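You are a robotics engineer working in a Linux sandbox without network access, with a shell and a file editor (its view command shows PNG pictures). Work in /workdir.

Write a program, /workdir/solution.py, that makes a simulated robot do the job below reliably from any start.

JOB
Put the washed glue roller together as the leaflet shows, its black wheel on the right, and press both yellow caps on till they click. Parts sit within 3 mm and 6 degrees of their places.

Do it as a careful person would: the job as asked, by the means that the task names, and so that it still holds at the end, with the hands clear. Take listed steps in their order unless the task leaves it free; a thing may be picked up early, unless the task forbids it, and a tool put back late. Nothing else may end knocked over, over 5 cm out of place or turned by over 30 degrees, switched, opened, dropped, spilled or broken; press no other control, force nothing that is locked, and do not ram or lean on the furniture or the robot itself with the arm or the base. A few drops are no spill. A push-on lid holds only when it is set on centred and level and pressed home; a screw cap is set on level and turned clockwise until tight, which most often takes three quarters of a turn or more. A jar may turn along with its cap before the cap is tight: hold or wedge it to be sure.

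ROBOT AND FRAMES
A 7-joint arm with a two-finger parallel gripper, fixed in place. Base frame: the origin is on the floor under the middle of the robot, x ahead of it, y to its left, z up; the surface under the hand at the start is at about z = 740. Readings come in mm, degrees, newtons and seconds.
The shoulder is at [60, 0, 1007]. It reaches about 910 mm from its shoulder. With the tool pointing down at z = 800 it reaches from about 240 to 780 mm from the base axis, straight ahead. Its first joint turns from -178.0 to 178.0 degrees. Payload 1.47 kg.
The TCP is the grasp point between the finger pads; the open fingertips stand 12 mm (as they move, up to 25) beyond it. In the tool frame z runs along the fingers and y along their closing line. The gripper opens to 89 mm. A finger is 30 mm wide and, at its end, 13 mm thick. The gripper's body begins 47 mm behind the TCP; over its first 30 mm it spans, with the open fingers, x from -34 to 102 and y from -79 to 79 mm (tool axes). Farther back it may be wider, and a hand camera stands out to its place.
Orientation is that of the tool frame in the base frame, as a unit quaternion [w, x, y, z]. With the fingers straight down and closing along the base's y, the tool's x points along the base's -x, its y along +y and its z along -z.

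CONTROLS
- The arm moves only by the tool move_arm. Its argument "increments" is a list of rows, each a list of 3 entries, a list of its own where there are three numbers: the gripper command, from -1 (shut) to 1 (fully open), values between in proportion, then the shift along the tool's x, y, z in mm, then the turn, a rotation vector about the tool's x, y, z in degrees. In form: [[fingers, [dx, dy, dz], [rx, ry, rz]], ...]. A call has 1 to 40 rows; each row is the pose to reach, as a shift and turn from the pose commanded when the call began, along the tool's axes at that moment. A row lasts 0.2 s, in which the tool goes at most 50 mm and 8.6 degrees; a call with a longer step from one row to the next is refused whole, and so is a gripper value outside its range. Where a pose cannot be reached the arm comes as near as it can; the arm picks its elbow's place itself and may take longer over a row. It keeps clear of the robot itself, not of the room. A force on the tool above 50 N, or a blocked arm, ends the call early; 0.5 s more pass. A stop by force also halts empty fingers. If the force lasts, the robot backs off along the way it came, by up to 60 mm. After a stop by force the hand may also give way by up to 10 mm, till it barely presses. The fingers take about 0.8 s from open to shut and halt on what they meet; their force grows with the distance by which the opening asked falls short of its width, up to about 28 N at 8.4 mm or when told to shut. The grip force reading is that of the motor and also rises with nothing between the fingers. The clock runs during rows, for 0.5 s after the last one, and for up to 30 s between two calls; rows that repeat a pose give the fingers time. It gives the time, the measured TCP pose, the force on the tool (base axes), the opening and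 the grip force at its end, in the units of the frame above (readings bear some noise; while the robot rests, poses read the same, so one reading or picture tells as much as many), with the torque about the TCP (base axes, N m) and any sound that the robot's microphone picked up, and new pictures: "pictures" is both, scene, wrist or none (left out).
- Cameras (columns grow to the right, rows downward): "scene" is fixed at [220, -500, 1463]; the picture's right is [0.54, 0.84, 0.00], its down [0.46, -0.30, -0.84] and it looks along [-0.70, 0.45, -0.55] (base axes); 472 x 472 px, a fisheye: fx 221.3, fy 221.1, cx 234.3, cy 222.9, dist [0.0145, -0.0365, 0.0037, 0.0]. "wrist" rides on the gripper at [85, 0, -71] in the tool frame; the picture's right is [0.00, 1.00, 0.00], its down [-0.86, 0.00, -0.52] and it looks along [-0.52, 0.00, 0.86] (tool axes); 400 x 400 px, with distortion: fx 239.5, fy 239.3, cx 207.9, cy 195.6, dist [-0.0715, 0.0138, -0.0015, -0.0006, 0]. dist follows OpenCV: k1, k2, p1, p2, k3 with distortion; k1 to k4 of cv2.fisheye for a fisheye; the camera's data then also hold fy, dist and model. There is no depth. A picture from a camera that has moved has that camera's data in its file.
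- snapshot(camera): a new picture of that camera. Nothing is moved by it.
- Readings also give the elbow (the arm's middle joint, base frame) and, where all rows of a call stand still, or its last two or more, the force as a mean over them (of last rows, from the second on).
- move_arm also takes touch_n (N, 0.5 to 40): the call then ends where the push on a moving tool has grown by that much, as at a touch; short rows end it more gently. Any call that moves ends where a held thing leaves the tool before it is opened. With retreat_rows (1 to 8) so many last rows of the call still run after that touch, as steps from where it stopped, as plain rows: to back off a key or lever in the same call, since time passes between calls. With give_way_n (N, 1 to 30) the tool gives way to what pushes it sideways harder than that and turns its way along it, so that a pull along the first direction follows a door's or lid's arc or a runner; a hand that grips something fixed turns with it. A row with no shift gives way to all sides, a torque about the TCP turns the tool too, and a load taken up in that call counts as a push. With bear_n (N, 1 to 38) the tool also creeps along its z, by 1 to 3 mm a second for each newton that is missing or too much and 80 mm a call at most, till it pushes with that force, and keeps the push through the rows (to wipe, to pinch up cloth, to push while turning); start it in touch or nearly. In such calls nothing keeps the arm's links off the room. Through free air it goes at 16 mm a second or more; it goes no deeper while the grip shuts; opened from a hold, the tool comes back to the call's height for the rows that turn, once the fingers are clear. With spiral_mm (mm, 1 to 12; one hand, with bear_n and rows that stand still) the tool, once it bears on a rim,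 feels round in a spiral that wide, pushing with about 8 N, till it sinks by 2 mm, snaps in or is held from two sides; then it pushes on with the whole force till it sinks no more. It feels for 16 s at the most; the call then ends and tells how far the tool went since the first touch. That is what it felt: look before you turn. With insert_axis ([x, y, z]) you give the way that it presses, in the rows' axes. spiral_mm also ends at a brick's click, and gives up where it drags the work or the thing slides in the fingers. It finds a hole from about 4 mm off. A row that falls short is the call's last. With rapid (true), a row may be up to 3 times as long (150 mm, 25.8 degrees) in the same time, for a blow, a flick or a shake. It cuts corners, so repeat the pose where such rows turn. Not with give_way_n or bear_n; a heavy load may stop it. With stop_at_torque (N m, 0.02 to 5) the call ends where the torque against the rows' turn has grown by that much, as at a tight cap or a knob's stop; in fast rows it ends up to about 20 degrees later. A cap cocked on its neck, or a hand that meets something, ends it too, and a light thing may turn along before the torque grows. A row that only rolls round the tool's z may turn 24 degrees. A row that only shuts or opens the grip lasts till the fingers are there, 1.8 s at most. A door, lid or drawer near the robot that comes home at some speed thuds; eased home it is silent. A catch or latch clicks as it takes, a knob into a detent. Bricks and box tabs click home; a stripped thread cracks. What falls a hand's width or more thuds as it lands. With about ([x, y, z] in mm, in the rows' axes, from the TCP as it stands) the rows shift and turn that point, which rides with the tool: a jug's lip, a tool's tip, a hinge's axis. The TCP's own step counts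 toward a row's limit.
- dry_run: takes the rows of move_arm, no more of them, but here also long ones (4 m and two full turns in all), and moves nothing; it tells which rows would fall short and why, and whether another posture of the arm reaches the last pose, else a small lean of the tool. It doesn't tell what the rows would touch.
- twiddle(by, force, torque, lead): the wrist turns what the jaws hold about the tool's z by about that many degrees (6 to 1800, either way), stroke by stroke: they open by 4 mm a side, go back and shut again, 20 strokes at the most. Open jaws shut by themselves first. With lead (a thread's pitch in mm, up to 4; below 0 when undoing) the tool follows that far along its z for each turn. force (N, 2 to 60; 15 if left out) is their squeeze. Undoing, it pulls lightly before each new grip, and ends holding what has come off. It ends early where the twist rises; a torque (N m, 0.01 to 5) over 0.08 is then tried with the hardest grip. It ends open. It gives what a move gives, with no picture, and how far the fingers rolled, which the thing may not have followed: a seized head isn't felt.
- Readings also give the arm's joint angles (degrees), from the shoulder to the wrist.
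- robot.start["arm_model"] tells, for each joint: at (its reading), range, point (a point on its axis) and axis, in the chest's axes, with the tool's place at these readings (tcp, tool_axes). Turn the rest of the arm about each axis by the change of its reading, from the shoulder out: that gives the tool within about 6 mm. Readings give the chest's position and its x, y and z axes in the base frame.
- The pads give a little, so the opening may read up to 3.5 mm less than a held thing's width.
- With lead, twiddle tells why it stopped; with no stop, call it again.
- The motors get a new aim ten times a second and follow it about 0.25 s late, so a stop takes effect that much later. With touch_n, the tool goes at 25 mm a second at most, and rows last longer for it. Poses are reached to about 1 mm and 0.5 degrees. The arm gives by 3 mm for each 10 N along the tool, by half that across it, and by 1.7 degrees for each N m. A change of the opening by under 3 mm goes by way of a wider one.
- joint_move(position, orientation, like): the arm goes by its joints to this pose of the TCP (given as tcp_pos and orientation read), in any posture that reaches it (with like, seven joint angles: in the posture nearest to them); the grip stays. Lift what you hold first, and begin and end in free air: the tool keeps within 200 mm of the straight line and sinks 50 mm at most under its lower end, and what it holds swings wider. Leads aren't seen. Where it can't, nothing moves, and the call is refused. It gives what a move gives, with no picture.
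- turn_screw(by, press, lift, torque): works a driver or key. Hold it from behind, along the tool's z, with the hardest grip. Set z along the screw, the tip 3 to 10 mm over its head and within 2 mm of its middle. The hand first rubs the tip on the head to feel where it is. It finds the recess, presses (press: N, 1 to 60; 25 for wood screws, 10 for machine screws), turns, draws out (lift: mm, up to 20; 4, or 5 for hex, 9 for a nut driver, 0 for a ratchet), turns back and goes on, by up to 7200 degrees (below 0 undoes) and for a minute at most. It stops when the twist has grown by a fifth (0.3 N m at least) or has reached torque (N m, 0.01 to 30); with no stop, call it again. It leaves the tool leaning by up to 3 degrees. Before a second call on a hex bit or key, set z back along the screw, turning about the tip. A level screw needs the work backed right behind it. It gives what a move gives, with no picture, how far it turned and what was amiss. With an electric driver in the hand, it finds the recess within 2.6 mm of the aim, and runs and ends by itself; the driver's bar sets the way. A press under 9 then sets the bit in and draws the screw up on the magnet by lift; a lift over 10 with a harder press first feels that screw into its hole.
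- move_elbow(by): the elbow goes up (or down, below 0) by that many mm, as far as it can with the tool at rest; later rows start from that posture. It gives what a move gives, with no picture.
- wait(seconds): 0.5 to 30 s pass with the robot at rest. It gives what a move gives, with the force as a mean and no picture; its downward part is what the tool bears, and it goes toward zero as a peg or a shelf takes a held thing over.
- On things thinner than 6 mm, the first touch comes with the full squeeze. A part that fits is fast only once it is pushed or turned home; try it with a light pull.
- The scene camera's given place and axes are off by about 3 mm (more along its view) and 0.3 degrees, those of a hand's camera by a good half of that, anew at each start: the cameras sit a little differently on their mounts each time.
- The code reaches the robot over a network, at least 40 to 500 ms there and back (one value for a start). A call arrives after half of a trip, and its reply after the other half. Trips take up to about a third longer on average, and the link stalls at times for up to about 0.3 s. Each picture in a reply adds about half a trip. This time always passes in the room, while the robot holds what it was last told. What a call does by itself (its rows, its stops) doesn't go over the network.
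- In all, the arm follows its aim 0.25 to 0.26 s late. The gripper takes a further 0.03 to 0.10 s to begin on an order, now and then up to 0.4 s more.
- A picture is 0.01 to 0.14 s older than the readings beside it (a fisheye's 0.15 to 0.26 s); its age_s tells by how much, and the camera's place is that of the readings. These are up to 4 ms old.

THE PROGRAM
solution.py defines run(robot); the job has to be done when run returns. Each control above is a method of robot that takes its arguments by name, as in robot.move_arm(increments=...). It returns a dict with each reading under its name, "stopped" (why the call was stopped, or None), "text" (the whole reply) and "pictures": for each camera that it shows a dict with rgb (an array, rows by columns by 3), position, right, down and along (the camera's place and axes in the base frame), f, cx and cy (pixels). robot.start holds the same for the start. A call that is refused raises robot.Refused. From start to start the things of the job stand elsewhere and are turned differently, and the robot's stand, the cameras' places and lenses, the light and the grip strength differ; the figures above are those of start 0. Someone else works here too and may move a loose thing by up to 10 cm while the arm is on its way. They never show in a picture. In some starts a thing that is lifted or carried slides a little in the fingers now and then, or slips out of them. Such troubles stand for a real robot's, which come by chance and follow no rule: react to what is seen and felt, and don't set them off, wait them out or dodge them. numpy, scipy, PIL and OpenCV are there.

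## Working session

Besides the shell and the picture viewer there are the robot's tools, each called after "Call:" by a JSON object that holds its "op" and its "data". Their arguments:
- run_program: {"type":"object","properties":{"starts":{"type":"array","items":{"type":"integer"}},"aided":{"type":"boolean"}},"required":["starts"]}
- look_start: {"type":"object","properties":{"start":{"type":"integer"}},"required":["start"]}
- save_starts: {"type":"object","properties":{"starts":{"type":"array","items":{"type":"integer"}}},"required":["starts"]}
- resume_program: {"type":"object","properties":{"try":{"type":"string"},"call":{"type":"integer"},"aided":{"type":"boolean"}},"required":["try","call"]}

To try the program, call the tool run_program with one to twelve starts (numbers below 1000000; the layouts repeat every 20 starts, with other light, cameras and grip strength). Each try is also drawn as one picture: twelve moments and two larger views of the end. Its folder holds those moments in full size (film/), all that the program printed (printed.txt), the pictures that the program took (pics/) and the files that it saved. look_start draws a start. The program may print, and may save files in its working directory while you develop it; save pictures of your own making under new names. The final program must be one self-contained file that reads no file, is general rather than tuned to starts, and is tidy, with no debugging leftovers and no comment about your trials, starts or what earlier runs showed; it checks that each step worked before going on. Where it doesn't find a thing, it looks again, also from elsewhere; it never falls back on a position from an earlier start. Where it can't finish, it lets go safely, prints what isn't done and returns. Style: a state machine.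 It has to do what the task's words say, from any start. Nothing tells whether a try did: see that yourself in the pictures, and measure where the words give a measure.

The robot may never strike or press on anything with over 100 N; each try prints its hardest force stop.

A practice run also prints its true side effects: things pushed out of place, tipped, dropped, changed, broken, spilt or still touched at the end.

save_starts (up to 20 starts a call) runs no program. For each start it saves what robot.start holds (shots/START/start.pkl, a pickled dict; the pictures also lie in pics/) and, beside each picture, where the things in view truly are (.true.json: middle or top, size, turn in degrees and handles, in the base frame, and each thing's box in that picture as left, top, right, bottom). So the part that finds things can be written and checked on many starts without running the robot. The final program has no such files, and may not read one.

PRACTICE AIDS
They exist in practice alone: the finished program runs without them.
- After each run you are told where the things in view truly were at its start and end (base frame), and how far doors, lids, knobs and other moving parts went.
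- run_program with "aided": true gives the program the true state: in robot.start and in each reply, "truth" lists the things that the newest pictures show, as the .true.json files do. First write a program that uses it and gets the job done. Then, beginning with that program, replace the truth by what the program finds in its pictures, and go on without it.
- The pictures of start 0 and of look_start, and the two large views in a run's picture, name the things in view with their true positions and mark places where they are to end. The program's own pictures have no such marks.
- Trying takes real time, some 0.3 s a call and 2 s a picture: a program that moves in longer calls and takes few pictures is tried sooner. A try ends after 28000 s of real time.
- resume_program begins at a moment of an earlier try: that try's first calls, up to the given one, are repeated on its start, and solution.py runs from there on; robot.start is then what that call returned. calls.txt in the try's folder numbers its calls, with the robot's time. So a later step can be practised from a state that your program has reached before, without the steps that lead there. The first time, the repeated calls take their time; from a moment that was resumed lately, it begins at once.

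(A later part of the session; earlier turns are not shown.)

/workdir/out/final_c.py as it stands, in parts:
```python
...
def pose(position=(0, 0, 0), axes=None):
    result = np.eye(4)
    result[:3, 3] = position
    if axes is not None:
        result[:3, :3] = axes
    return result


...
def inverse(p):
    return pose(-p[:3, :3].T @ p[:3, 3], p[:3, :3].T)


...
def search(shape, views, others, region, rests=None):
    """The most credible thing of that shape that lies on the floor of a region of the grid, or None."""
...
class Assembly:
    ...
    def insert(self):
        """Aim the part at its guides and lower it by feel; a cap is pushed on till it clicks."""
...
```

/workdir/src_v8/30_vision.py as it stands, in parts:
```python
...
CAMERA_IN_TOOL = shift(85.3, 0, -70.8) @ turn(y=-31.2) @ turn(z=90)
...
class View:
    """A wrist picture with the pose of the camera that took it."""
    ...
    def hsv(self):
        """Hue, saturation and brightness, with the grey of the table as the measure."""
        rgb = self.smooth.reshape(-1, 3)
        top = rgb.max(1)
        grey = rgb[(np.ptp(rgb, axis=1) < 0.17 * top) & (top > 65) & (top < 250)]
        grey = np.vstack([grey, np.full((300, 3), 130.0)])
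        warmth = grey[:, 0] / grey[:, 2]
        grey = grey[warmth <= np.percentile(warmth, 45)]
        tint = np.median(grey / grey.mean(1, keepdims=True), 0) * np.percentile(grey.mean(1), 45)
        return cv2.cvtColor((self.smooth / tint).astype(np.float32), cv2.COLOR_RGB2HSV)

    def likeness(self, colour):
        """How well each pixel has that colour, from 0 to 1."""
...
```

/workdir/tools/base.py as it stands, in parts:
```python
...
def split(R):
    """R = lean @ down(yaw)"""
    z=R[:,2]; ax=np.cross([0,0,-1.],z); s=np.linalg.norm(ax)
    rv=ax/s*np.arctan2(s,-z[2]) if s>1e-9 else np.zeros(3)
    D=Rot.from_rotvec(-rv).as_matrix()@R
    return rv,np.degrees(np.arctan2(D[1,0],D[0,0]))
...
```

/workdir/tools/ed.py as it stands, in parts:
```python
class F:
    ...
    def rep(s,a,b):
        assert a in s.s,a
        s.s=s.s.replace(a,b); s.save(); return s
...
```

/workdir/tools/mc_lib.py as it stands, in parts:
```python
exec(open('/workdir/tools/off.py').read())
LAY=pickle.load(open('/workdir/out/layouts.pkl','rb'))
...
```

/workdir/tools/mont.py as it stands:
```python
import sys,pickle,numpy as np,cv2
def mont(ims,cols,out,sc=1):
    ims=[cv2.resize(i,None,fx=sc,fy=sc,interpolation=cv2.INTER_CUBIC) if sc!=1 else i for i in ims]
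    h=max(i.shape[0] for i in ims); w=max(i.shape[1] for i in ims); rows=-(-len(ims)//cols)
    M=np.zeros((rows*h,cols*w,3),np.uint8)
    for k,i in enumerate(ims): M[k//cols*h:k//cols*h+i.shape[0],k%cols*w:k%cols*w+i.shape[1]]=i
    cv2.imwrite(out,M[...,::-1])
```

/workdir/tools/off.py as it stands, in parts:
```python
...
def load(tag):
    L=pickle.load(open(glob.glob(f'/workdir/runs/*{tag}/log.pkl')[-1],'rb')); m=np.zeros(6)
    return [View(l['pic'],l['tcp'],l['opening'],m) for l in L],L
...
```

View /workdir/out/f319.png

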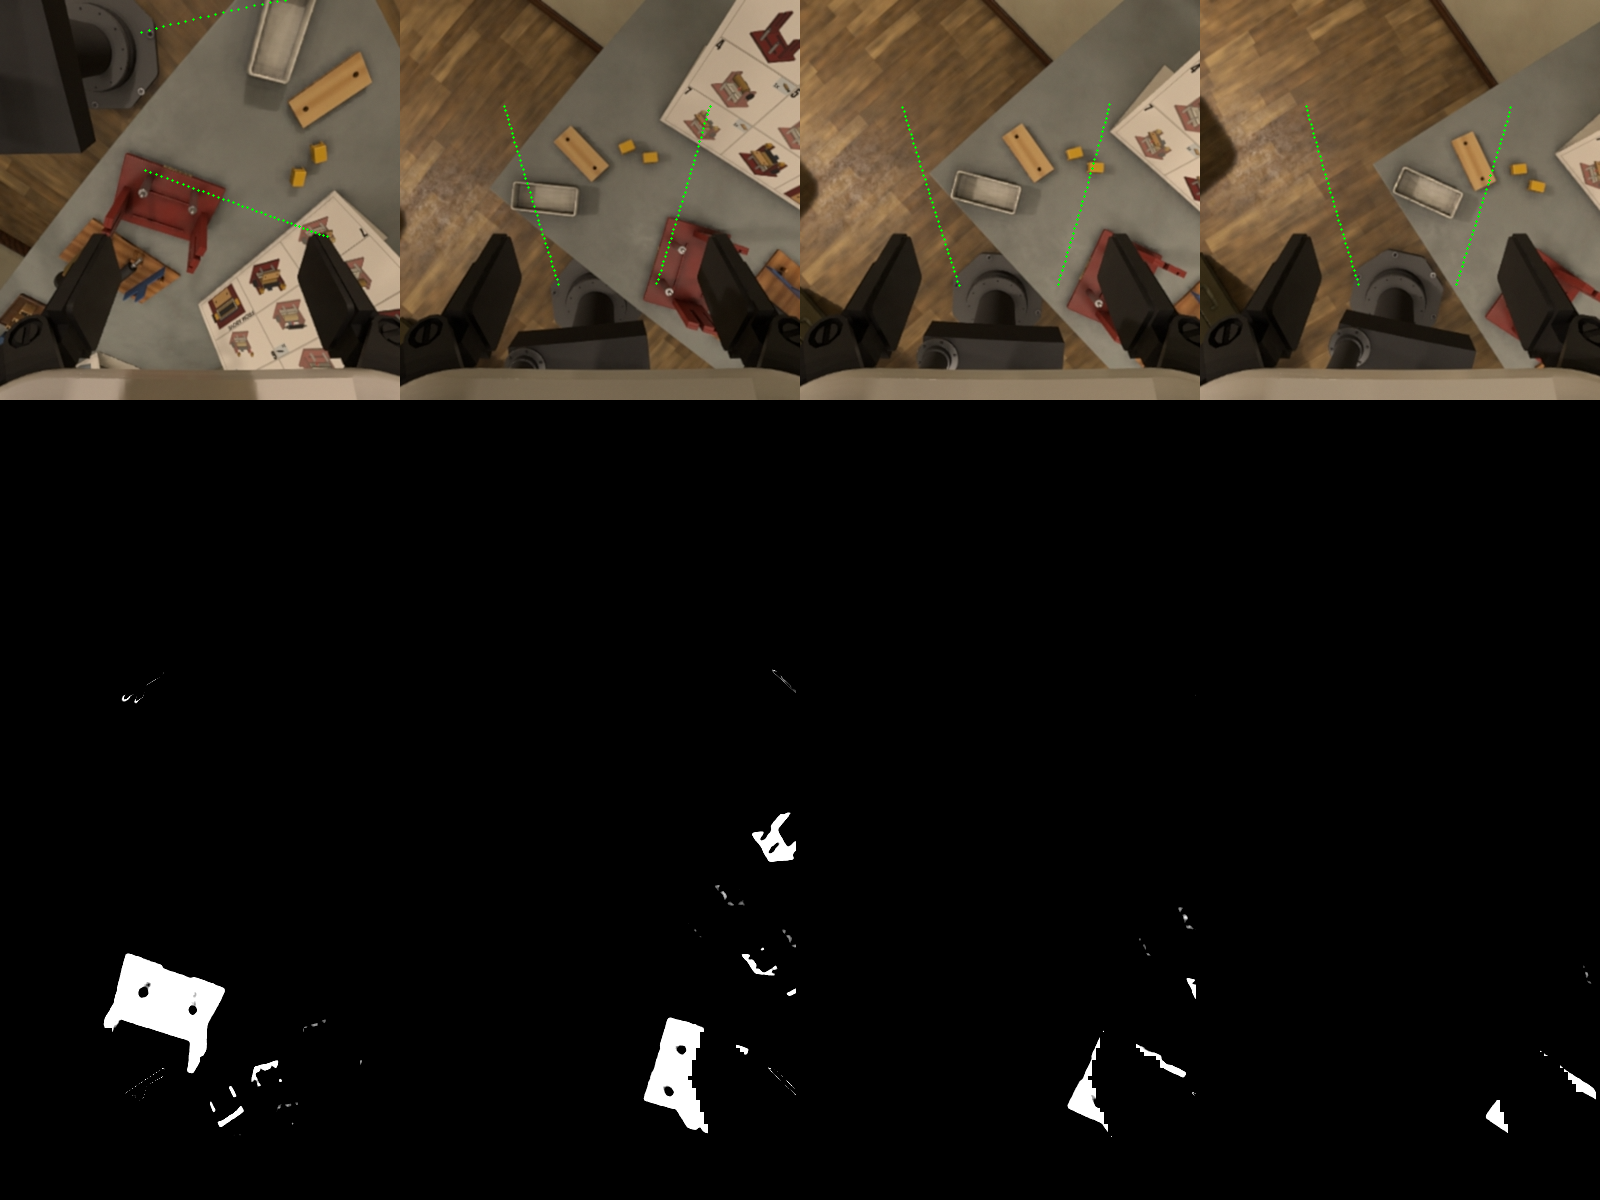

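Call:
{"op": "save_starts", "data": {"starts": [2000,2001,2002,2003,2004,2005,2006,2007,2008,2009,2010,2011,2012,2013,2014,2015,2016,2017,2018,2019]}}

```text
shots/2000: start.pkl, pics/000_scene.true.json, pics/000_wrist.true.json
shots/2001: start.pkl, pics/000_scene.true.json, pics/000_wrist.true.json
shots/2002: start.pkl, pics/000_scene.true.json, pics/000_wrist.true.json
shots/2003: start.pkl, pics/000_scene.true.json, pics/000_wrist.true.json
shots/2004: start.pkl, pics/000_scene.true.json, pics/000_wrist.true.json
shots/2005: start.pkl, pics/000_scene.true.json, pics/000_wrist.true.json
shots/2006: start.pkl, pics/000_scene.true.json, pics/000_wrist.true.json
shots/2007: start.pkl, pics/000_scene.true.json, pics/000_wrist.true.json
shots/2008: start.pkl, pics/000_scene.true.json, pics/000_wrist.true.json
shots/2009: start.pkl, pics/000_scene.true.json, pics/000_wrist.true.json
shots/2010: start.pkl, pics/000_scene.true.json, pics/000_wrist.true.json
shots/2011: start.pkl, pics/000_scene.true.json, pics/000_wrist.true.json
shots/2012: start.pkl, pics/000_scene.true.json, pics/000_wrist.true.json
shots/2013: start.pkl, pics/000_scene.true.json, pics/000_wrist.true.json
shots/2014: start.pkl, pics/000_scene.true.json, pics/000_wrist.true.json
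shots/2015: start.pkl, pics/000_scene.true.json, pics/000_wrist.true.json
shots/2016: start.pkl, pics/000_scene.true.json, pics/000_wrist.true.json
shots/2017: start.pkl, pics/000_scene.true.json, pics/000_wrist.true.json
shots/2018: start.pkl, pics/000_scene.true.json, pics/000_wrist.true.json
shots/2019: start.pkl, pics/000_scene.true.json, pics/000_wrist.true.json
```

```bash
cd /workdir; ls shots | wc -l; ls shots/2000 shots/2000/pics; ls runs | sed 's/.*start//' | sort -u | wc -l; df -h . | tail -1
```

```text
40
shots/2000:
pics
start.pkl

shots/2000/pics:
000_scene.json
000_scene.png
000_scene.true.json
000_wrist.json
000_wrist.png
000_wrist.true.json
186
/dev/vda        252G  5.9G   76G   8% /
```

Call:
{"op": "save_starts", "data": {"starts": [2020,2021,2022,2023,2024,2025,2026,2027,2028,2029,2030,2031,2032,2033,2034,2035,2036,2037,2038,2039]}}

```text
shots/2020: start.pkl, pics/000_scene.true.json, pics/000_wrist.true.json
shots/2021: start.pkl, pics/000_scene.true.json, pics/000_wrist.true.json
shots/2022: start.pkl, pics/000_scene.true.json, pics/000_wrist.true.json
shots/2023: start.pkl, pics/000_scene.true.json, pics/000_wrist.true.json
shots/2024: start.pkl, pics/000_scene.true.json, pics/000_wrist.true.json
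shots/2025: start.pkl, pics/000_scene.true.json, pics/000_wrist.true.json
shots/2026: start.pkl, pics/000_scene.true.json, pics/000_wrist.true.json
shots/2027: start.pkl, pics/000_scene.true.json, pics/000_wrist.true.json
shots/2028: start.pkl, pics/000_scene.true.json, pics/000_wrist.true.json
shots/2029: start.pkl, pics/000_scene.true.json, pics/000_wrist.true.json
shots/2030: start.pkl, pics/000_scene.true.json, pics/000_wrist.true.json
shots/2031: start.pkl, pics/000_scene.true.json, pics/000_wrist.true.json
shots/2032: start.pkl, pics/000_scene.true.json, pics/000_wrist.true.json
shots/2033: start.pkl, pics/000_scene.true.json, pics/000_wrist.true.json
shots/2034: start.pkl, pics/000_scene.true.json, pics/000_wrist.true.json
shots/2035: start.pkl, pics/000_scene.true.json, pics/000_wrist.true.json
shots/2036: start.pkl, pics/000_scene.true.json, pics/000_wrist.true.json
shots/2037: start.pkl, pics/000_scene.true.json, pics/000_wrist.true.json
shots/2038: start.pkl, pics/000_scene.true.json, pics/000_wrist.true.json
shots/2039: start.pkl, pics/000_scene.true.json, pics/000_wrist.true.json
```

Call:
{"op": "save_starts", "data": {"starts": [2040,2041,2042,2043,2044,2045,2046,2047,2048,2049,2050,2051,2052,2053,2054,2055,2056,2057,2058,2059]}}

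```text
shots/2040: start.pkl, pics/000_scene.true.json, pics/000_wrist.true.json
shots/2041: start.pkl, pics/000_scene.true.json, pics/000_wrist.true.json
shots/2042: start.pkl, pics/000_scene.true.json, pics/000_wrist.true.json
shots/2043: start.pkl, pics/000_scene.true.json, pics/000_wrist.true.json
shots/2044: start.pkl, pics/000_scene.true.json, pics/000_wrist.true.json
shots/2045: start.pkl, pics/000_scene.true.json, pics/000_wrist.true.json
shots/2046: start.pkl, pics/000_scene.true.json, pics/000_wrist.true.json
shots/2047: start.pkl, pics/000_scene.true.json, pics/000_wrist.true.json
shots/2048: start.pkl, pics/000_scene.true.json, pics/000_wrist.true.json
shots/2049: start.pkl, pics/000_scene.true.json, pics/000_wrist.true.json
shots/2050: start.pkl, pics/000_scene.true.json, pics/000_wrist.true.json
shots/2051: start.pkl, pics/000_scene.true.json, pics/000_wrist.true.json
shots/2052: start.pkl, pics/000_scene.true.json, pics/000_wrist.true.json
shots/2053: start.pkl, pics/000_scene.true.json, pics/000_wrist.true.json
shots/2054: start.pkl, pics/000_scene.true.json, pics/000_wrist.true.json
shots/2055: start.pkl, pics/000_scene.true.json, pics/000_wrist.true.json
shots/2056: start.pkl, pics/000_scene.true.json, pics/000_wrist.true.json
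shots/2057: start.pkl, pics/000_scene.true.json, pics/000_wrist.true.json
shots/2058: start.pkl, pics/000_scene.true.json, pics/000_wrist.true.json
shots/2059: start.pkl, pics/000_scene.true.json, pics/000_wrist.true.json
```

Call:
{"op": "save_starts", "data": {"starts": [2060,2061,2062,2063,2064,2065,2066,2067,2068,2069,2070,2071,2072,2073,2074,2075,2076,2077,2078,2079]}}

```text
shots/2060: start.pkl, pics/000_scene.true.json, pics/000_wrist.true.json
shots/2061: start.pkl, pics/000_scene.true.json, pics/000_wrist.true.json
shots/2062: start.pkl, pics/000_scene.true.json, pics/000_wrist.true.json
shots/2063: start.pkl, pics/000_scene.true.json, pics/000_wrist.true.json
shots/2064: start.pkl, pics/000_scene.true.json, pics/000_wrist.true.json
shots/2065: start.pkl, pics/000_scene.true.json, pics/000_wrist.true.json
shots/2066: start.pkl, pics/000_scene.true.json, pics/000_wrist.true.json
shots/2067: start.pkl, pics/000_scene.true.json, pics/000_wrist.true.json
shots/2068: start.pkl, pics/000_scene.true.json, pics/000_wrist.true.json
shots/2069: start.pkl, pics/000_scene.true.json, pics/000_wrist.true.json
shots/2070: start.pkl, pics/000_scene.true.json, pics/000_wrist.true.json
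shots/2071: start.pkl, pics/000_scene.true.json, pics/000_wrist.true.json
shots/2072: start.pkl, pics/000_scene.true.json, pics/000_wrist.true.json
shots/2073: start.pkl, pics/000_scene.true.json, pics/000_wrist.true.json
shots/2074: start.pkl, pics/000_scene.true.json, pics/000_wrist.true.json
shots/2075: start.pkl, pics/000_scene.true.json, pics/000_wrist.true.json
shots/2076: start.pkl, pics/000_scene.true.json, pics/000_wrist.true.json
shots/2077: start.pkl, pics/000_scene.true.json, pics/000_wrist.true.json
shots/2078: start.pkl, pics/000_scene.true.json, pics/000_wrist.true.json
shots/2079: start.pkl, pics/000_scene.true.json, pics/000_wrist.true.json
```

Call:
{"op": "save_starts", "data": {"starts": [2080,2081,2082,2083,2084,2085,2086,2087,2088,2089,2090,2091,2092,2093,2094,2095,2096,2097,2098,2099]}}

```text
shots/2080: start.pkl, pics/000_scene.true.json, pics/000_wrist.true.json
shots/2081: start.pkl, pics/000_scene.true.json, pics/000_wrist.true.json
shots/2082: start.pkl, pics/000_scene.true.json, pics/000_wrist.true.json
shots/2083: start.pkl, pics/000_scene.true.json, pics/000_wrist.true.json
shots/2084: start.pkl, pics/000_scene.true.json, pics/000_wrist.true.json
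shots/2085: start.pkl, pics/000_scene.true.json, pics/000_wrist.true.json
shots/2086: start.pkl, pics/000_scene.true.json, pics/000_wrist.true.json
shots/2087: start.pkl, pics/000_scene.true.json, pics/000_wrist.true.json
shots/2088: start.pkl, pics/000_scene.true.json, pics/000_wrist.true.json
shots/2089: start.pkl, pics/000_scene.true.json, pics/000_wrist.true.json
shots/2090: start.pkl, pics/000_scene.true.json, pics/000_wrist.true.json
shots/2091: start.pkl, pics/000_scene.true.json, pics/000_wrist.true.json
shots/2092: start.pkl, pics/000_scene.true.json, pics/000_wrist.true.json
shots/2093: start.pkl, pics/000_scene.true.json, pics/000_wrist.true.json
shots/2094: start.pkl, pics/000_scene.true.json, pics/000_wrist.true.json
shots/2095: start.pkl, pics/000_scene.true.json, pics/000_wrist.true.json
shots/2096: start.pkl, pics/000_scene.true.json, pics/000_wrist.true.json
shots/2097: start.pkl, pics/000_scene.true.json, pics/000_wrist.true.json
shots/2098: start.pkl, pics/000_scene.true.json, pics/000_wrist.true.json
shots/2099: start.pkl, pics/000_scene.true.json, pics/000_wrist.true.json
```

Call:
{"op": "save_starts", "data": {"starts": [2100,2101,2102,2103,2104,2105,2106,2107,2108,2109,2110,2111,2112,2113,2114,2115,2116,2117,2118,2119]}}

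```text
shots/2100: start.pkl, pics/000_scene.true.json, pics/000_wrist.true.json
shots/2101: start.pkl, pics/000_scene.true.json, pics/000_wrist.true.json
shots/2102: start.pkl, pics/000_scene.true.json, pics/000_wrist.true.json
shots/2103: start.pkl, pics/000_scene.true.json, pics/000_wrist.true.json
shots/2104: start.pkl, pics/000_scene.true.json, pics/000_wrist.true.json
shots/2105: start.pkl, pics/000_scene.true.json, pics/000_wrist.true.json
shots/2106: start.pkl, pics/000_scene.true.json, pics/000_wrist.true.json
shots/2107: start.pkl, pics/000_scene.true.json, pics/000_wrist.true.json
shots/2108: start.pkl, pics/000_scene.true.json, pics/000_wrist.true.json
shots/2109: start.pkl, pics/000_scene.true.json, pics/000_wrist.true.json
shots/2110: start.pkl, pics/000_scene.true.json, pics/000_wrist.true.json
shots/2111: start.pkl, pics/000_scene.true.json, pics/000_wrist.true.json
shots/2112: start.pkl, pics/000_scene.true.json, pics/000_wrist.true.json
shots/2113: start.pkl, pics/000_scene.true.json, pics/000_wrist.true.json
shots/2114: start.pkl, pics/000_scene.true.json, pics/000_wrist.true.json
shots/2115: start.pkl, pics/000_scene.true.json, pics/000_wrist.true.json
shots/2116: start.pkl, pics/000_scene.true.json, pics/000_wrist.true.json
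shots/2117: start.pkl, pics/000_scene.true.json, pics/000_wrist.true.json
shots/2118: start.pkl, pics/000_scene.true.json, pics/000_wrist.true.json
shots/2119: start.pkl, pics/000_scene.true.json, pics/000_wrist.true.json
```

Call:
{"op": "save_starts", "data": {"starts": [2120,2121,2122,2123,2124,2125,2126,2127,2128,2129,2130,2131,2132,2133,2134,2135,2136,2137,2138,2139]}}

```text
shots/2120: start.pkl, pics/000_scene.true.json, pics/000_wrist.true.json
shots/2121: start.pkl, pics/000_scene.true.json, pics/000_wrist.true.json
shots/2122: start.pkl, pics/000_scene.true.json, pics/000_wrist.true.json
shots/2123: start.pkl, pics/000_scene.true.json, pics/000_wrist.true.json
shots/2124: start.pkl, pics/000_scene.true.json, pics/000_wrist.true.json
shots/2125: start.pkl, pics/000_scene.true.json, pics/000_wrist.true.json
shots/2126: start.pkl, pics/000_scene.true.json, pics/000_wrist.true.json
shots/2127: start.pkl, pics/000_scene.true.json, pics/000_wrist.true.json
shots/2128: start.pkl, pics/000_scene.true.json, pics/000_wrist.true.json
shots/2129: start.pkl, pics/000_scene.true.json, pics/000_wrist.true.json
shots/2130: start.pkl, pics/000_scene.true.json, pics/000_wrist.true.json
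shots/2131: start.pkl, pics/000_scene.true.json, pics/000_wrist.true.json
shots/2132: start.pkl, pics/000_scene.true.json, pics/000_wrist.true.json
shots/2133: start.pkl, pics/000_scene.true.json, pics/000_wrist.true.json
shots/2134: start.pkl, pics/000_scene.true.json, pics/000_wrist.true.json
shots/2135: start.pkl, pics/000_scene.true.json, pics/000_wrist.true.json
shots/2136: start.pkl, pics/000_scene.true.json, pics/000_wrist.true.json
shots/2137: start.pkl, pics/000_scene.true.json, pics/000_wrist.true.json
shots/2138: start.pkl, pics/000_scene.true.json, pics/000_wrist.true.json
shots/2139: start.pkl, pics/000_scene.true.json, pics/000_wrist.true.json
```

Call:
{"op": "save_starts", "data": {"starts": [2140,2141,2142,2143,2144,2145,2146,2147,2148,2149,2150,2151,2152,2153,2154,2155,2156,2157,2158,2159]}}

```text
shots/2140: start.pkl, pics/000_scene.true.json, pics/000_wrist.true.json
shots/2141: start.pkl, pics/000_scene.true.json, pics/000_wrist.true.json
shots/2142: start.pkl, pics/000_scene.true.json, pics/000_wrist.true.json
shots/2143: start.pkl, pics/000_scene.true.json, pics/000_wrist.true.json
shots/2144: start.pkl, pics/000_scene.true.json, pics/000_wrist.true.json
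shots/2145: start.pkl, pics/000_scene.true.json, pics/000_wrist.true.json
shots/2146: start.pkl, pics/000_scene.true.json, pics/000_wrist.true.json
shots/2147: start.pkl, pics/000_scene.true.json, pics/000_wrist.true.json
shots/2148: start.pkl, pics/000_scene.true.json, pics/000_wrist.true.json
shots/2149: start.pkl, pics/000_scene.true.json, pics/000_wrist.true.json
shots/2150: start.pkl, pics/000_scene.true.json, pics/000_wrist.true.json
shots/2151: start.pkl, pics/000_scene.true.json, pics/000_wrist.true.json
shots/2152: start.pkl, pics/000_scene.true.json, pics/000_wrist.true.json
shots/2153: start.pkl, pics/000_scene.true.json, pics/000_wrist.true.json
shots/2154: start.pkl, pics/000_scene.true.json, pics/000_wrist.true.json
shots/2155: start.pkl, pics/000_scene.true.json, pics/000_wrist.true.json
shots/2156: start.pkl, pics/000_scene.true.json, pics/000_wrist.true.json
shots/2157: start.pkl, pics/000_scene.true.json, pics/000_wrist.true.json
shots/2158: start.pkl, pics/000_scene.true.json, pics/000_wrist.true.json
shots/2159: start.pkl, pics/000_scene.true.json, pics/000_wrist.true.json
```

Call:
{"op": "save_starts", "data": {"starts": [2160,2161,2162,2163,2164,2165,2166,2167,2168,2169,2170,2171,2172,2173,2174,2175,2176,2177,2178,2179]}}

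```text
shots/2160: start.pkl, pics/000_scene.true.json, pics/000_wrist.true.json
shots/2161: start.pkl, pics/000_scene.true.json, pics/000_wrist.true.json
shots/2162: start.pkl, pics/000_scene.true.json, pics/000_wrist.true.json
shots/2163: start.pkl, pics/000_scene.true.json, pics/000_wrist.true.json
shots/2164: start.pkl, pics/000_scene.true.json, pics/000_wrist.true.json
shots/2165: start.pkl, pics/000_scene.true.json, pics/000_wrist.true.json
shots/2166: start.pkl, pics/000_scene.true.json, pics/000_wrist.true.json
shots/2167: start.pkl, pics/000_scene.true.json, pics/000_wrist.true.json
shots/2168: start.pkl, pics/000_scene.true.json, pics/000_wrist.true.json
shots/2169: start.pkl, pics/000_scene.true.json, pics/000_wrist.true.json
shots/2170: start.pkl, pics/000_scene.true.json, pics/000_wrist.true.json
shots/2171: start.pkl, pics/000_scene.true.json, pics/000_wrist.true.json
shots/2172: start.pkl, pics/000_scene.true.json, pics/000_wrist.true.json
shots/2173: start.pkl, pics/000_scene.true.json, pics/000_wrist.true.json
shots/2174: start.pkl, pics/000_scene.true.json, pics/000_wrist.true.json
shots/2175: start.pkl, pics/000_scene.true.json, pics/000_wrist.true.json
shots/2176: start.pkl, pics/000_scene.true.json, pics/000_wrist.true.json
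shots/2177: start.pkl, pics/000_scene.true.json, pics/000_wrist.true.json
shots/2178: start.pkl, pics/000_scene.true.json, pics/000_wrist.true.json
shots/2179: start.pkl, pics/000_scene.true.json, pics/000_wrist.true.json
```

Call:
{"op": "save_starts", "data": {"starts": [2180,2181,2182,2183,2184,2185,2186,2187,2188,2189,2190,2191,2192,2193,2194,2195,2196,2197,2198,2199]}}

```text
shots/2180: start.pkl, pics/000_scene.true.json, pics/000_wrist.true.json
shots/2181: start.pkl, pics/000_scene.true.json, pics/000_wrist.true.json
shots/2182: start.pkl, pics/000_scene.true.json, pics/000_wrist.true.json
shots/2183: start.pkl, pics/000_scene.true.json, pics/000_wrist.true.json
shots/2184: start.pkl, pics/000_scene.true.json, pics/000_wrist.true.json
shots/2185: start.pkl, pics/000_scene.true.json, pics/000_wrist.true.json
shots/2186: start.pkl, pics/000_scene.true.json, pics/000_wrist.true.json
shots/2187: start.pkl, pics/000_scene.true.json, pics/000_wrist.true.json
shots/2188: start.pkl, pics/000_scene.true.json, pics/000_wrist.true.json
shots/2189: start.pkl, pics/000_scene.true.json, pics/000_wrist.true.json
shots/2190: start.pkl, pics/000_scene.true.json, pics/000_wrist.true.json
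shots/2191: start.pkl, pics/000_scene.true.json, pics/000_wrist.true.json
shots/2192: start.pkl, pics/000_scene.true.json, pics/000_wrist.true.json
shots/2193: start.pkl, pics/000_scene.true.json, pics/000_wrist.true.json
shots/2194: start.pkl, pics/000_scene.true.json, pics/000_wrist.true.json
shots/2195: start.pkl, pics/000_scene.true.json, pics/000_wrist.true.json
shots/2196: start.pkl, pics/000_scene.true.json, pics/000_wrist.true.json
shots/2197: start.pkl, pics/000_scene.true.json, pics/000_wrist.true.json
shots/2198: start.pkl, pics/000_scene.true.json, pics/000_wrist.true.json
shots/2199: start.pkl, pics/000_scene.true.json, pics/000_wrist.true.json
```

```bash
cd /workdir && export OMP_NUM_THREADS=1 OPENBLAS_NUM_THREADS=1 && python3 -c "
import json;print(json.dumps(json.load(open('shots/2000/pics/000_wrist.true.json')))[:900])"
cat > tools/light.py <<'E'
exec(open('/workdir/tools/off.py').read())
import json,os,re
dirs={}
for d in sorted(glob.glob('runs/*start*'))+sorted(glob.glob('shots/*')):
    n=int(re.search(r'(\d+)$',d.replace('_resumed','')).group(1)) if re.search(r'start\d+$|shots/\d+$',d) else None
    if n is not None and os.path.exists(d+'/pics/000_wrist.png'): dirs.setdefault(n,d)
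R=[]
for n,d in sorted(dirs.items()):
    im=cv2.imread(d+'/pics/000_wrist.png')[:,:,::-1].astype(np.float32)
    sm=cv2.GaussianBlur(im,(0,0),1.5)
    body=np.median(sm[378:398,60:340].reshape(-1,3),0)
    rgb=sm[:345].reshape(-1,3); bal=rgb/(body/body.mean())
    top=bal.max(1); ok=(np.ptp(bal,axis=1)<0.25*top)&(top>50)
    g=rgb[ok]; w=g[:,0]/g[:,2]; g=g[w<=np.percentile(w,45)]
    tab=np.median(g,0)
    gray=im.mean(2); noise=np.median(np.abs(gray-cv2.medianBlur(gray,3))[:345]); nz=(gray-cv2.GaussianBlur(gray,(0,0),1.2))[380:398,60:340].std()
    gx=np.hypot(*[cv2.Sobel(cv2.GaussianBlur(gray,(0,0),s),cv2.CV_32F,*o,scale=1/8) for s,o in ((0.5,(1,0)),(0.5,(0,1)))])
    gy=np.hypot(*[cv2.Sobel(cv2.GaussianBlur(gray,(0,0),s),cv2.CV_32F,*o,scale=1/8) for s,o in ((2.5,(1,0)),(2.5,(0,1)))])
    sharp=np.percentile(gx,99.5)/np.percentile(gy,99.5)
    R.append((n,*body,*tab,ok.mean(),nz,sharp,(im.max(2)>=254)[:345].mean()))
R=np.array(R); pickle.dump((R,dirs),open('out/light.pkl','wb'))
b,t=R[:,1:4],R[:,4:7]
q=[0,1,5,25,50,75,95,99,100]
print(len(R))
for name,x in (('body R/B',b[:,0]/b[:,2]),('body G/mean',b[:,1]*2/(b[:,0]+b[:,2])),('tab R/B',t[:,0]/t[:,2]),('tab G',t[:,1]*2/(t[:,0]+t[:,2])),('rel R/B',t[:,0]/t[:,2]/(b[:,0]/b[:,2])),('rel G',t[:,1]/(t[:,0]+t[:,2])/(b[:,1]/(b[:,0]+b[:,2]))),('tab sat',np.ptp(t,axis=1)/t.max(1)),('tab mean',t.mean(1)),('body mean',b.mean(1)),('noise',R[:,8]),('sharp',R[:,9]),('clip',R[:,10])):
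    o=np.argsort(x); print(name,np.percentile(x,q),'lo',R[o[:5],0].astype(int),'hi',R[o[-6:],0].astype(int))
E
python3 tools/light.py
```

```text
{"time_s": 0.0, "things": [{"name": "roller frame", "centre": [237.0, 458.0, 793.0], "size": [180.0, 137.0, 106.0], "yaw": -79.0, "tilt": 0, "foot_top_z": [740.0, 846.0], "box": [192, 223, 284, 308]}, {"name": "glue trough", "centre": [17.0, 522.0, 754.0], "size": [128.0, 56.0, 28.0], "yaw": -16.0, "tilt": 0, "foot_top_z": [740.0, 768.0], "box": [252, 125, 313, 201]}, {"name": "glue wiper", "centre": [451.0, 324.0, 774.0], "size": [143.0, 3.0, 52.0], "yaw": -45.0, "tilt": 0, "foot_top_z": [748.0, 800.0], "box": [165, 297, 202, 328]}, {"name": "brass roller", "centre": [348.0, 208.0, 778.0], "size": [182.0, 42.0, 42.0], "yaw": -45.0, "tilt": 9, "foot_top_z": [754.0, 802.0], "box": [109, 274, 158, 318]}, {"name": "rubber roller", "centre": [399.0, 271.0, 774.0], "size": [164.0, 24.0, 24.0], "yaw": -45.0, "tilt": 9, "foot_top_z": [760.0, 788.0], "box": [140, 289, 184, 320]}, {"name": "feed 
303
body R/B [0.92 0.95 1.01 1.07 1.13 1.2  1.3  1.34 1.36] lo [2162 2055 2163 2159 2172] hi [2157 2151  319 2001 2036 2084]
body G/mean [0.98 0.99 1.   1.01 1.02 1.03 1.05 1.06 1.09] lo [2014 2097  244  185 2087] hi [ 154 2092 2182 2155 2072 2106]
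tab R/B [0.84 0.87 0.93 0.99 1.03 1.09 1.16 1.2  1.26] lo [2163 2055 2021 2162    9] hi [1041 2178 2146 2036 2019  319]
tab G [1.   1.   1.01 1.03 1.04 1.05 1.06 1.07 1.07] lo [2014  244 2097  171 2194] hi [2190  144 2184 2037 2088 2044]
rel R/B [0.8  0.81 0.85 0.88 0.91 0.94 0.97 0.98 0.98] lo [2072  243 2084 2089 2063] hi [2125 2104 2127 2146 2049 2159]
rel G [0.97 0.98 0.99 1.01 1.01 1.02 1.03 1.03 1.05] lo [2072 2106 2057 2155  181] hi [ 231  303   10 2168 2127 2037]
tab sat [0.01 0.01 0.03 0.05 0.06 0.09 0.14 0.17 0.21] lo [2167 2191 2194 2078 2030] hi [2178 2163 2146 2036 2019  319]
tab mean [ 91.33 100.54 110.59 127.69 142.29 156.8  180.9  198.23 203.19] lo [2104 2181  184 2050 2041] hi [ 167  301 2134 2197 2106  243]
body mean [ 66.68  72.69  85.06  98.5  113.74 133.56 158.02 180.07 213.06] lo [2108 2049 2182 2063 2147] hi [ 159   10  318 2000  166  246]
noise [ 0.59  0.59  0.6   0.68  1.08  2.49  7.38 10.1  10.79] lo [  12  184   18 2194 2012] hi [ 307 2048 2177 2052 2001   17]
sharp [1.84 1.9  2.   2.2  2.42 2.61 2.83 2.99 3.17] lo [2007 2092 2028 2011 2132] hi [ 142 2180 2167 2184 2196 2041]
clip [0.   0.   0.   0.   0.   0.01 0.05 0.07 0.12] lo [   0    2 2198 2196    7] hi [2148  167 2140 2043 2067 2152]
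```

```bash
cd /workdir && export OMP_NUM_THREADS=1 OPENBLAS_NUM_THREADS=1 && cat > /tmp/b.py <<'E'
import cv2,glob,numpy as np,re,pickle
np.set_printoptions(precision=3,suppress=True,linewidth=170)
def core(rgb,gate=0.17):
    top=rgb.max(1)
    grey=rgb[(np.ptp(rgb,axis=1)<gate*top)&(top>65)&(top<250)]
    n=len(grey)/len(rgb)
    grey=np.vstack([grey,np.full((300//4,3),130.0)])
    w=grey[:,0]/grey[:,2]; grey=grey[w<=np.percentile(w,45)]
    return np.median(grey/grey.mean(1,keepdims=True),0)*np.percentile(grey.mean(1),45),n
def old(s): return core(s[::2,::2].reshape(-1,3))[0]
def new(s):
    body=np.median(s[-15:].reshape(-1,3),0)*(0.95,1.01,1.04); cast=body/body.mean()
    return cast*core(s[::2,::2].reshape(-1,3)/cast)[0]
def wide(s):
    rgb=s[::2,::2].reshape(-1,3); c=core(rgb,0.3)[0]; c/=c.mean()
    return c*core(rgb/c)[0]
out={}
for d in sorted(glob.glob('runs/0[34]*start*')):
    fs=sorted(glob.glob(d+'/pics/*wrist.png'))
    if len(fs)<10: continue
    fs=fs[::3]
    T=[]
    for f in fs:
        s=cv2.GaussianBlur(cv2.imread(f)[:,:,::-1].astype(np.float32),(0,0),.6)
        T.append([old(s),new(s),wide(s),np.median(s[-15:].reshape(-1,3),0)])
    out[d]=(fs,np.array(T))
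pickle.dump(out,open('out/tints.pkl','wb'))
E
time python3 /tmp/b.py; cat > /tmp/c.py <<'E'
import pickle,numpy as np
np.set_printoptions(precision=3,suppress=True,linewidth=170)
out=pickle.load(open('out/tints.pkl','rb'))
A=[];F=[]
for d,(fs,T) in out.items():
    rb=np.log(T[...,0]/T[...,2]); m=np.log(T.mean(2))
    ref=np.median(rb[:,1]); mref=np.median(m[:,1])
    A.append(np.c_[rb-ref,m-mref,np.full(len(rb),ref)]);F+=fs
A=np.vstack(A);print(len(A))
q=[0,.1,1,10,50,90,99,99.9,100]
for k,n in enumerate(['old','new','wide','body']): print(n,np.percentile(A[:,k],q),np.percentile(A[:,4+k],q))
for k in (1,2):
  d=A[:,k]-A[:,0]; print('diff',np.percentile(d,q),np.percentile(A[:,4+k]-A[:,4],q))
for k in (1,2):
  for i in np.argsort(-np.abs(A[:,k]))[:6]: print(k,F[i],A[i])
E
python3 /tmp/c.py
```

```text
2264
old [-0.23  -0.23  -0.015 -0.007 -0.     0.008  0.017  0.025  0.029] [-0.479 -0.426 -0.274 -0.158  0.007  0.138  0.25   0.359  0.44 ]
new [-0.022 -0.019 -0.013 -0.006  0.     0.009  0.02   0.029  0.14 ] [-0.482 -0.445 -0.284 -0.163  0.     0.133  0.247  0.35   0.433]
wide [-0.022 -0.018 -0.013 -0.006 -0.     0.009  0.019  0.028  0.082] [-0.492 -0.437 -0.285 -0.162  0.001  0.133  0.247  0.352  0.438]
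body [0.002 0.008 0.028 0.054 0.105 0.144 0.188 0.238 0.333] [-0.794 -0.572 -0.444 -0.256 -0.021  0.173  0.379  0.564  0.66 ]
diff [-0.003 -0.002 -0.001 -0.     0.     0.002  0.008  0.229  0.231] [-0.244 -0.219 -0.092 -0.023 -0.001  0.001  0.009  0.029  0.305]
diff [-0.003 -0.002 -0.001 -0.     0.     0.002  0.007  0.23   0.231] [-0.244 -0.22  -0.083 -0.02  -0.001  0.001  0.011  0.021  0.041]
1 runs/034_start142/pics/099_wrist.png [-0.002  0.14   0.008  0.333 -0.136  0.169 -0.14  -0.794  0.119]
1 runs/034_start147/pics/083_wrist.png [ 0.009  0.08   0.082  0.14  -0.086 -0.078 -0.077  0.031  0.031]
1 runs/032_start151/pics/188_wrist.png [ 0.029  0.029  0.029  0.157 -0.284 -0.284 -0.278 -0.133 -0.079]
1 runs/038_start246/pics/219_wrist.png [ 0.027  0.028  0.027  0.165 -0.024 -0.024 -0.024  0.199 -0.029]
1 runs/047_start313/pics/237_wrist.png [ 0.016  0.026  0.024  0.161 -0.268 -0.32  -0.307 -0.291  0.124]
1 runs/032_start151/pics/200_wrist.png [ 0.026  0.026  0.024  0.168 -0.337 -0.337 -0.325 -0.298 -0.079]
2 runs/034_start147/pics/083_wrist.png [ 0.009  0.08   0.082  0.14  -0.086 -0.078 -0.077  0.031  0.031]
2 runs/032_start151/pics/188_wrist.png [ 0.029  0.029  0.029  0.157 -0.284 -0.284 -0.278 -0.133 -0.079]
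2 runs/038_start247/pics/281_wrist.png [ 0.022  0.024  0.029  0.088 -0.479 -0.482 -0.492 -0.502  0.03 ]
2 runs/038_start246/pics/219_wrist.png [ 0.027  0.028  0.027  0.165 -0.024 -0.024 -0.024  0.199 -0.029]
2 runs/046_start300/pics/230_wrist.png [ 0.021  0.025  0.026  0.059 -0.182 -0.22  -0.227 -0.023  0.128]
2 runs/037_start171/pics/377_wrist.png [ 0.023  0.023  0.025  0.05  -0.281 -0.282 -0.291  0.222  0.05 ]
real	1m37.652s
user	1m35.276s
sys	0m0.714s
```

```bash
cd /workdir && export OMP_NUM_THREADS=1 OPENBLAS_NUM_THREADS=1 && cp -r src src_v9 && cat > /tmp/e.py <<'E'
import sys; sys.path.insert(0,'tools')
from ed import F
f=F('src/30_vision.py')
f.rep('''        rgb = self.smooth.reshape(-1, 3)
        top = rgb.max(1)
        grey = rgb[(np.ptp(rgb, axis=1) < 0.17 * top) & (top > 65) & (top < 250)]
        grey = np.vstack([grey, np.full((300, 3), 130.0)])
        warmth = grey[:, 0] / grey[:, 2]
        grey = grey[warmth <= np.percentile(warmth, 45)]
        tint = np.median(grey / grey.mean(1, keepdims=True), 0) * np.percentile(grey.mean(1), 45)
        return cv2.cvtColor((self.smooth / tint).astype(np.float32), cv2.COLOR_RGB2HSV)
''','''        samples, cast = self.smooth[::2, ::2].reshape(-1, 3), np.ones(3)
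        samples = samples[(samples.max(1) > 65) & (samples.max(1) < 250)]
        for saturation in (0.34, 0.17):
            rgb = samples / cast
            grey = np.vstack([rgb[np.ptp(rgb, axis=1) < saturation * rgb.max(1)], np.full((75, 3), 130.0)])
            warmth = grey[:, 0] / grey[:, 2]
            grey = grey[warmth <= np.percentile(warmth, 45)]
            cast *= np.median(grey / grey.mean(1, keepdims=True), 0)
        tint = cast * np.percentile(grey.mean(1), 45)
        return cv2.cvtColor((self.smooth / tint).astype(np.float32), cv2.COLOR_RGB2HSV)
''')
E
python3 /tmp/e.py; cat tools/ed.py | head -30; grep -n "saturation in" src/30_vision.py
cat > /tmp/n.py <<'E'
exec(open('/workdir/tools/off.py').read())
import json
R,dirs=pickle.load(open('out/light.pkl','rb'))
rows=[]
for r in R:
    n=int(r[0]); d=dirs[n]
    j=json.load(open(d+'/pics/000_wrist.json')); j['rgb']=cv2.imread(d+'/pics/000_wrist.png')[:,:,::-1].copy()
    ax=Rotation.from_matrix(np.c_[j['right'],j['down'],j['along']]).as_matrix()
    v=View(j,(pose(j['position'],ax)@inverse(CAMERA_IN_TOOL))[:3,3],89,np.zeros(6))
    t=v.likeness('table')*(1-v.likeness('white'))>0.8
    e=cv2.erode(t.astype(np.uint8),np.ones((9,9)))>0
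    g=j['rgb'].astype(np.float32)
    hp=g-cv2.GaussianBlur(g,(0,0),1.5)
    rows.append((n,t.mean(),1.48*np.median(np.abs(hp[e])) if e.any() else -1,j['f'],j['dist'][0],r[9],r[10],r[4:7].mean(),r[4]/r[6],(v.likeness('red')>.5).mean()))
A=np.array(rows)
q=[0,1,5,25,50,75,95,99,100]
for k,name in enumerate('table noise f k1 sharp clip bright RB red'.split(),1):
    x=A[:,k]; o=np.argsort(x); print(name,np.percentile(x,q),'lo',A[o[:6],0].astype(int),'hi',A[o[-6:],0].astype(int))
for n in (319,2019,2036,2163): print(A[A[:,0]==n])
pickle.dump(A,open('out/light2.pkl','wb'))
E
python3 /tmp/n.py
```

```text
class F:
    def __init__(s,p): s.p='/workdir/'+p; s.s=open(s.p).read()
    def rep(s,a,b):
        assert a in s.s,a
        s.s=s.s.replace(a,b); s.save(); return s
    def save(s): open(s.p,'w').write(s.s)
    def method(s,name,new,ind='    '):
        import re
        a=s.s.index(f'\n{ind}def {name}(')+1
        m=re.search(r'\n\n+(?=%s\S)'%(' {0,4}' if ind else ''),s.s[a:]); b=a+m.start() if m else len(s.s.rstrip('\n'))
        s.s=s.s[:a]+new.strip('\n')+s.s[b:]; s.save(); return s
85:        for saturation in (0.34, 0.17):Traceback (most recent call last):
  File "/tmp/n.py", line 7, in <module>
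    j=json.load(open(d+'/pics/000_wrist.json')); j['rgb']=cv2.imread(d+'/pics/000_wrist.png')[:,:,::-1].copy()
                ~~~~^^^^^^^^^^^^^^^^^^^^^^^^^^
FileNotFoundError: [Errno 2] No such file or directory: 'runs/002_start1/pics/000_wrist.json'
```

```bash
cd /workdir && export OMP_NUM_THREADS=1 OPENBLAS_NUM_THREADS=1 && sed -i "s|    j=json.load(open(d+'/pics/000_wrist.json'))|    if not glob.glob(d+'/pics/000_wrist.json'): continue\n    j=json.load(open(d+'/pics/000_wrist.json'))|" /tmp/n.py && python3 /tmp/n.py; cat tools/mk.sh
```

```text
table [0.15 0.17 0.2  0.27 0.31 0.35 0.41 0.44 0.45] lo [2086  166  314 1002    2 2146] hi [ 261 2061  152 2165 2185 2081]
noise [0.74 0.75 0.76 0.8  0.84 0.88 0.96 1.   1.06] lo [2024 2104  185 2105  309   12] hi [2078 2067  315  159  243 2040]
f [239.5 239.5 239.5 239.5 239.5 239.5 239.5 239.5 239.5] lo [0 2 3 4 5 6] hi [2194 2195 2196 2197 2198 2199]
k1 [-0.07 -0.07 -0.07 -0.07 -0.07 -0.07 -0.07 -0.07 -0.07] lo [0 2 3 4 5 6] hi [2194 2195 2196 2197 2198 2199]
sharp [1.84 1.9  2.   2.2  2.42 2.61 2.83 2.99 3.17] lo [2007 2092 2028 2011 2132    8] hi [ 142 2180 2167 2184 2196 2041]
clip [0.   0.   0.   0.   0.   0.01 0.05 0.07 0.12] lo [   0    2 2196 2198    7 2194] hi [2148  167 2140 2043 2067 2152]
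bright [ 91.33 100.53 110.58 127.66 142.05 156.83 180.97 198.25 203.19] lo [2104 2181  184 2050 2041 2085] hi [ 167  301 2134 2197 2106  243]
RB [0.84 0.87 0.93 0.99 1.03 1.09 1.16 1.2  1.26] lo [2163 2055 2021 2162    9  145] hi [1041 2178 2146 2036 2019  319]
red [0.   0.   0.01 0.03 0.06 0.08 0.11 0.12 0.13] lo [2054 2089 2130 2010 2061  221] hi [ 165 2118 2192 2005 2041 2105]
[[319.     0.36   0.76 239.5   -0.07   2.16   0.   102.4    1.26   0.05]]
[[2019.      0.34    0.85  239.5    -0.07    2.43    0.06  162.04    1.24    0.1 ]]
[[2036.      0.31    0.87  239.5    -0.07    2.71    0.    116.69    1.21    0.03]]
[[2163.      0.3     0.91  239.5    -0.07    2.01    0.04  155.53    0.84    0.04]]
#!/bin/bash
# mk.sh none | mk.sh drop "(0,1,2)" share
cd /workdir; (cat src/[1-8]*.py tools/dev.py; echo "DROP_STEPS=${2:-()}; DROP_SHARE=${3:-1}"; cat tools/$1.py) > solution.py; python3 -c "import solution"
```

```bash
cd /workdir && tools/mk.sh none
```

```text
(no output)
```

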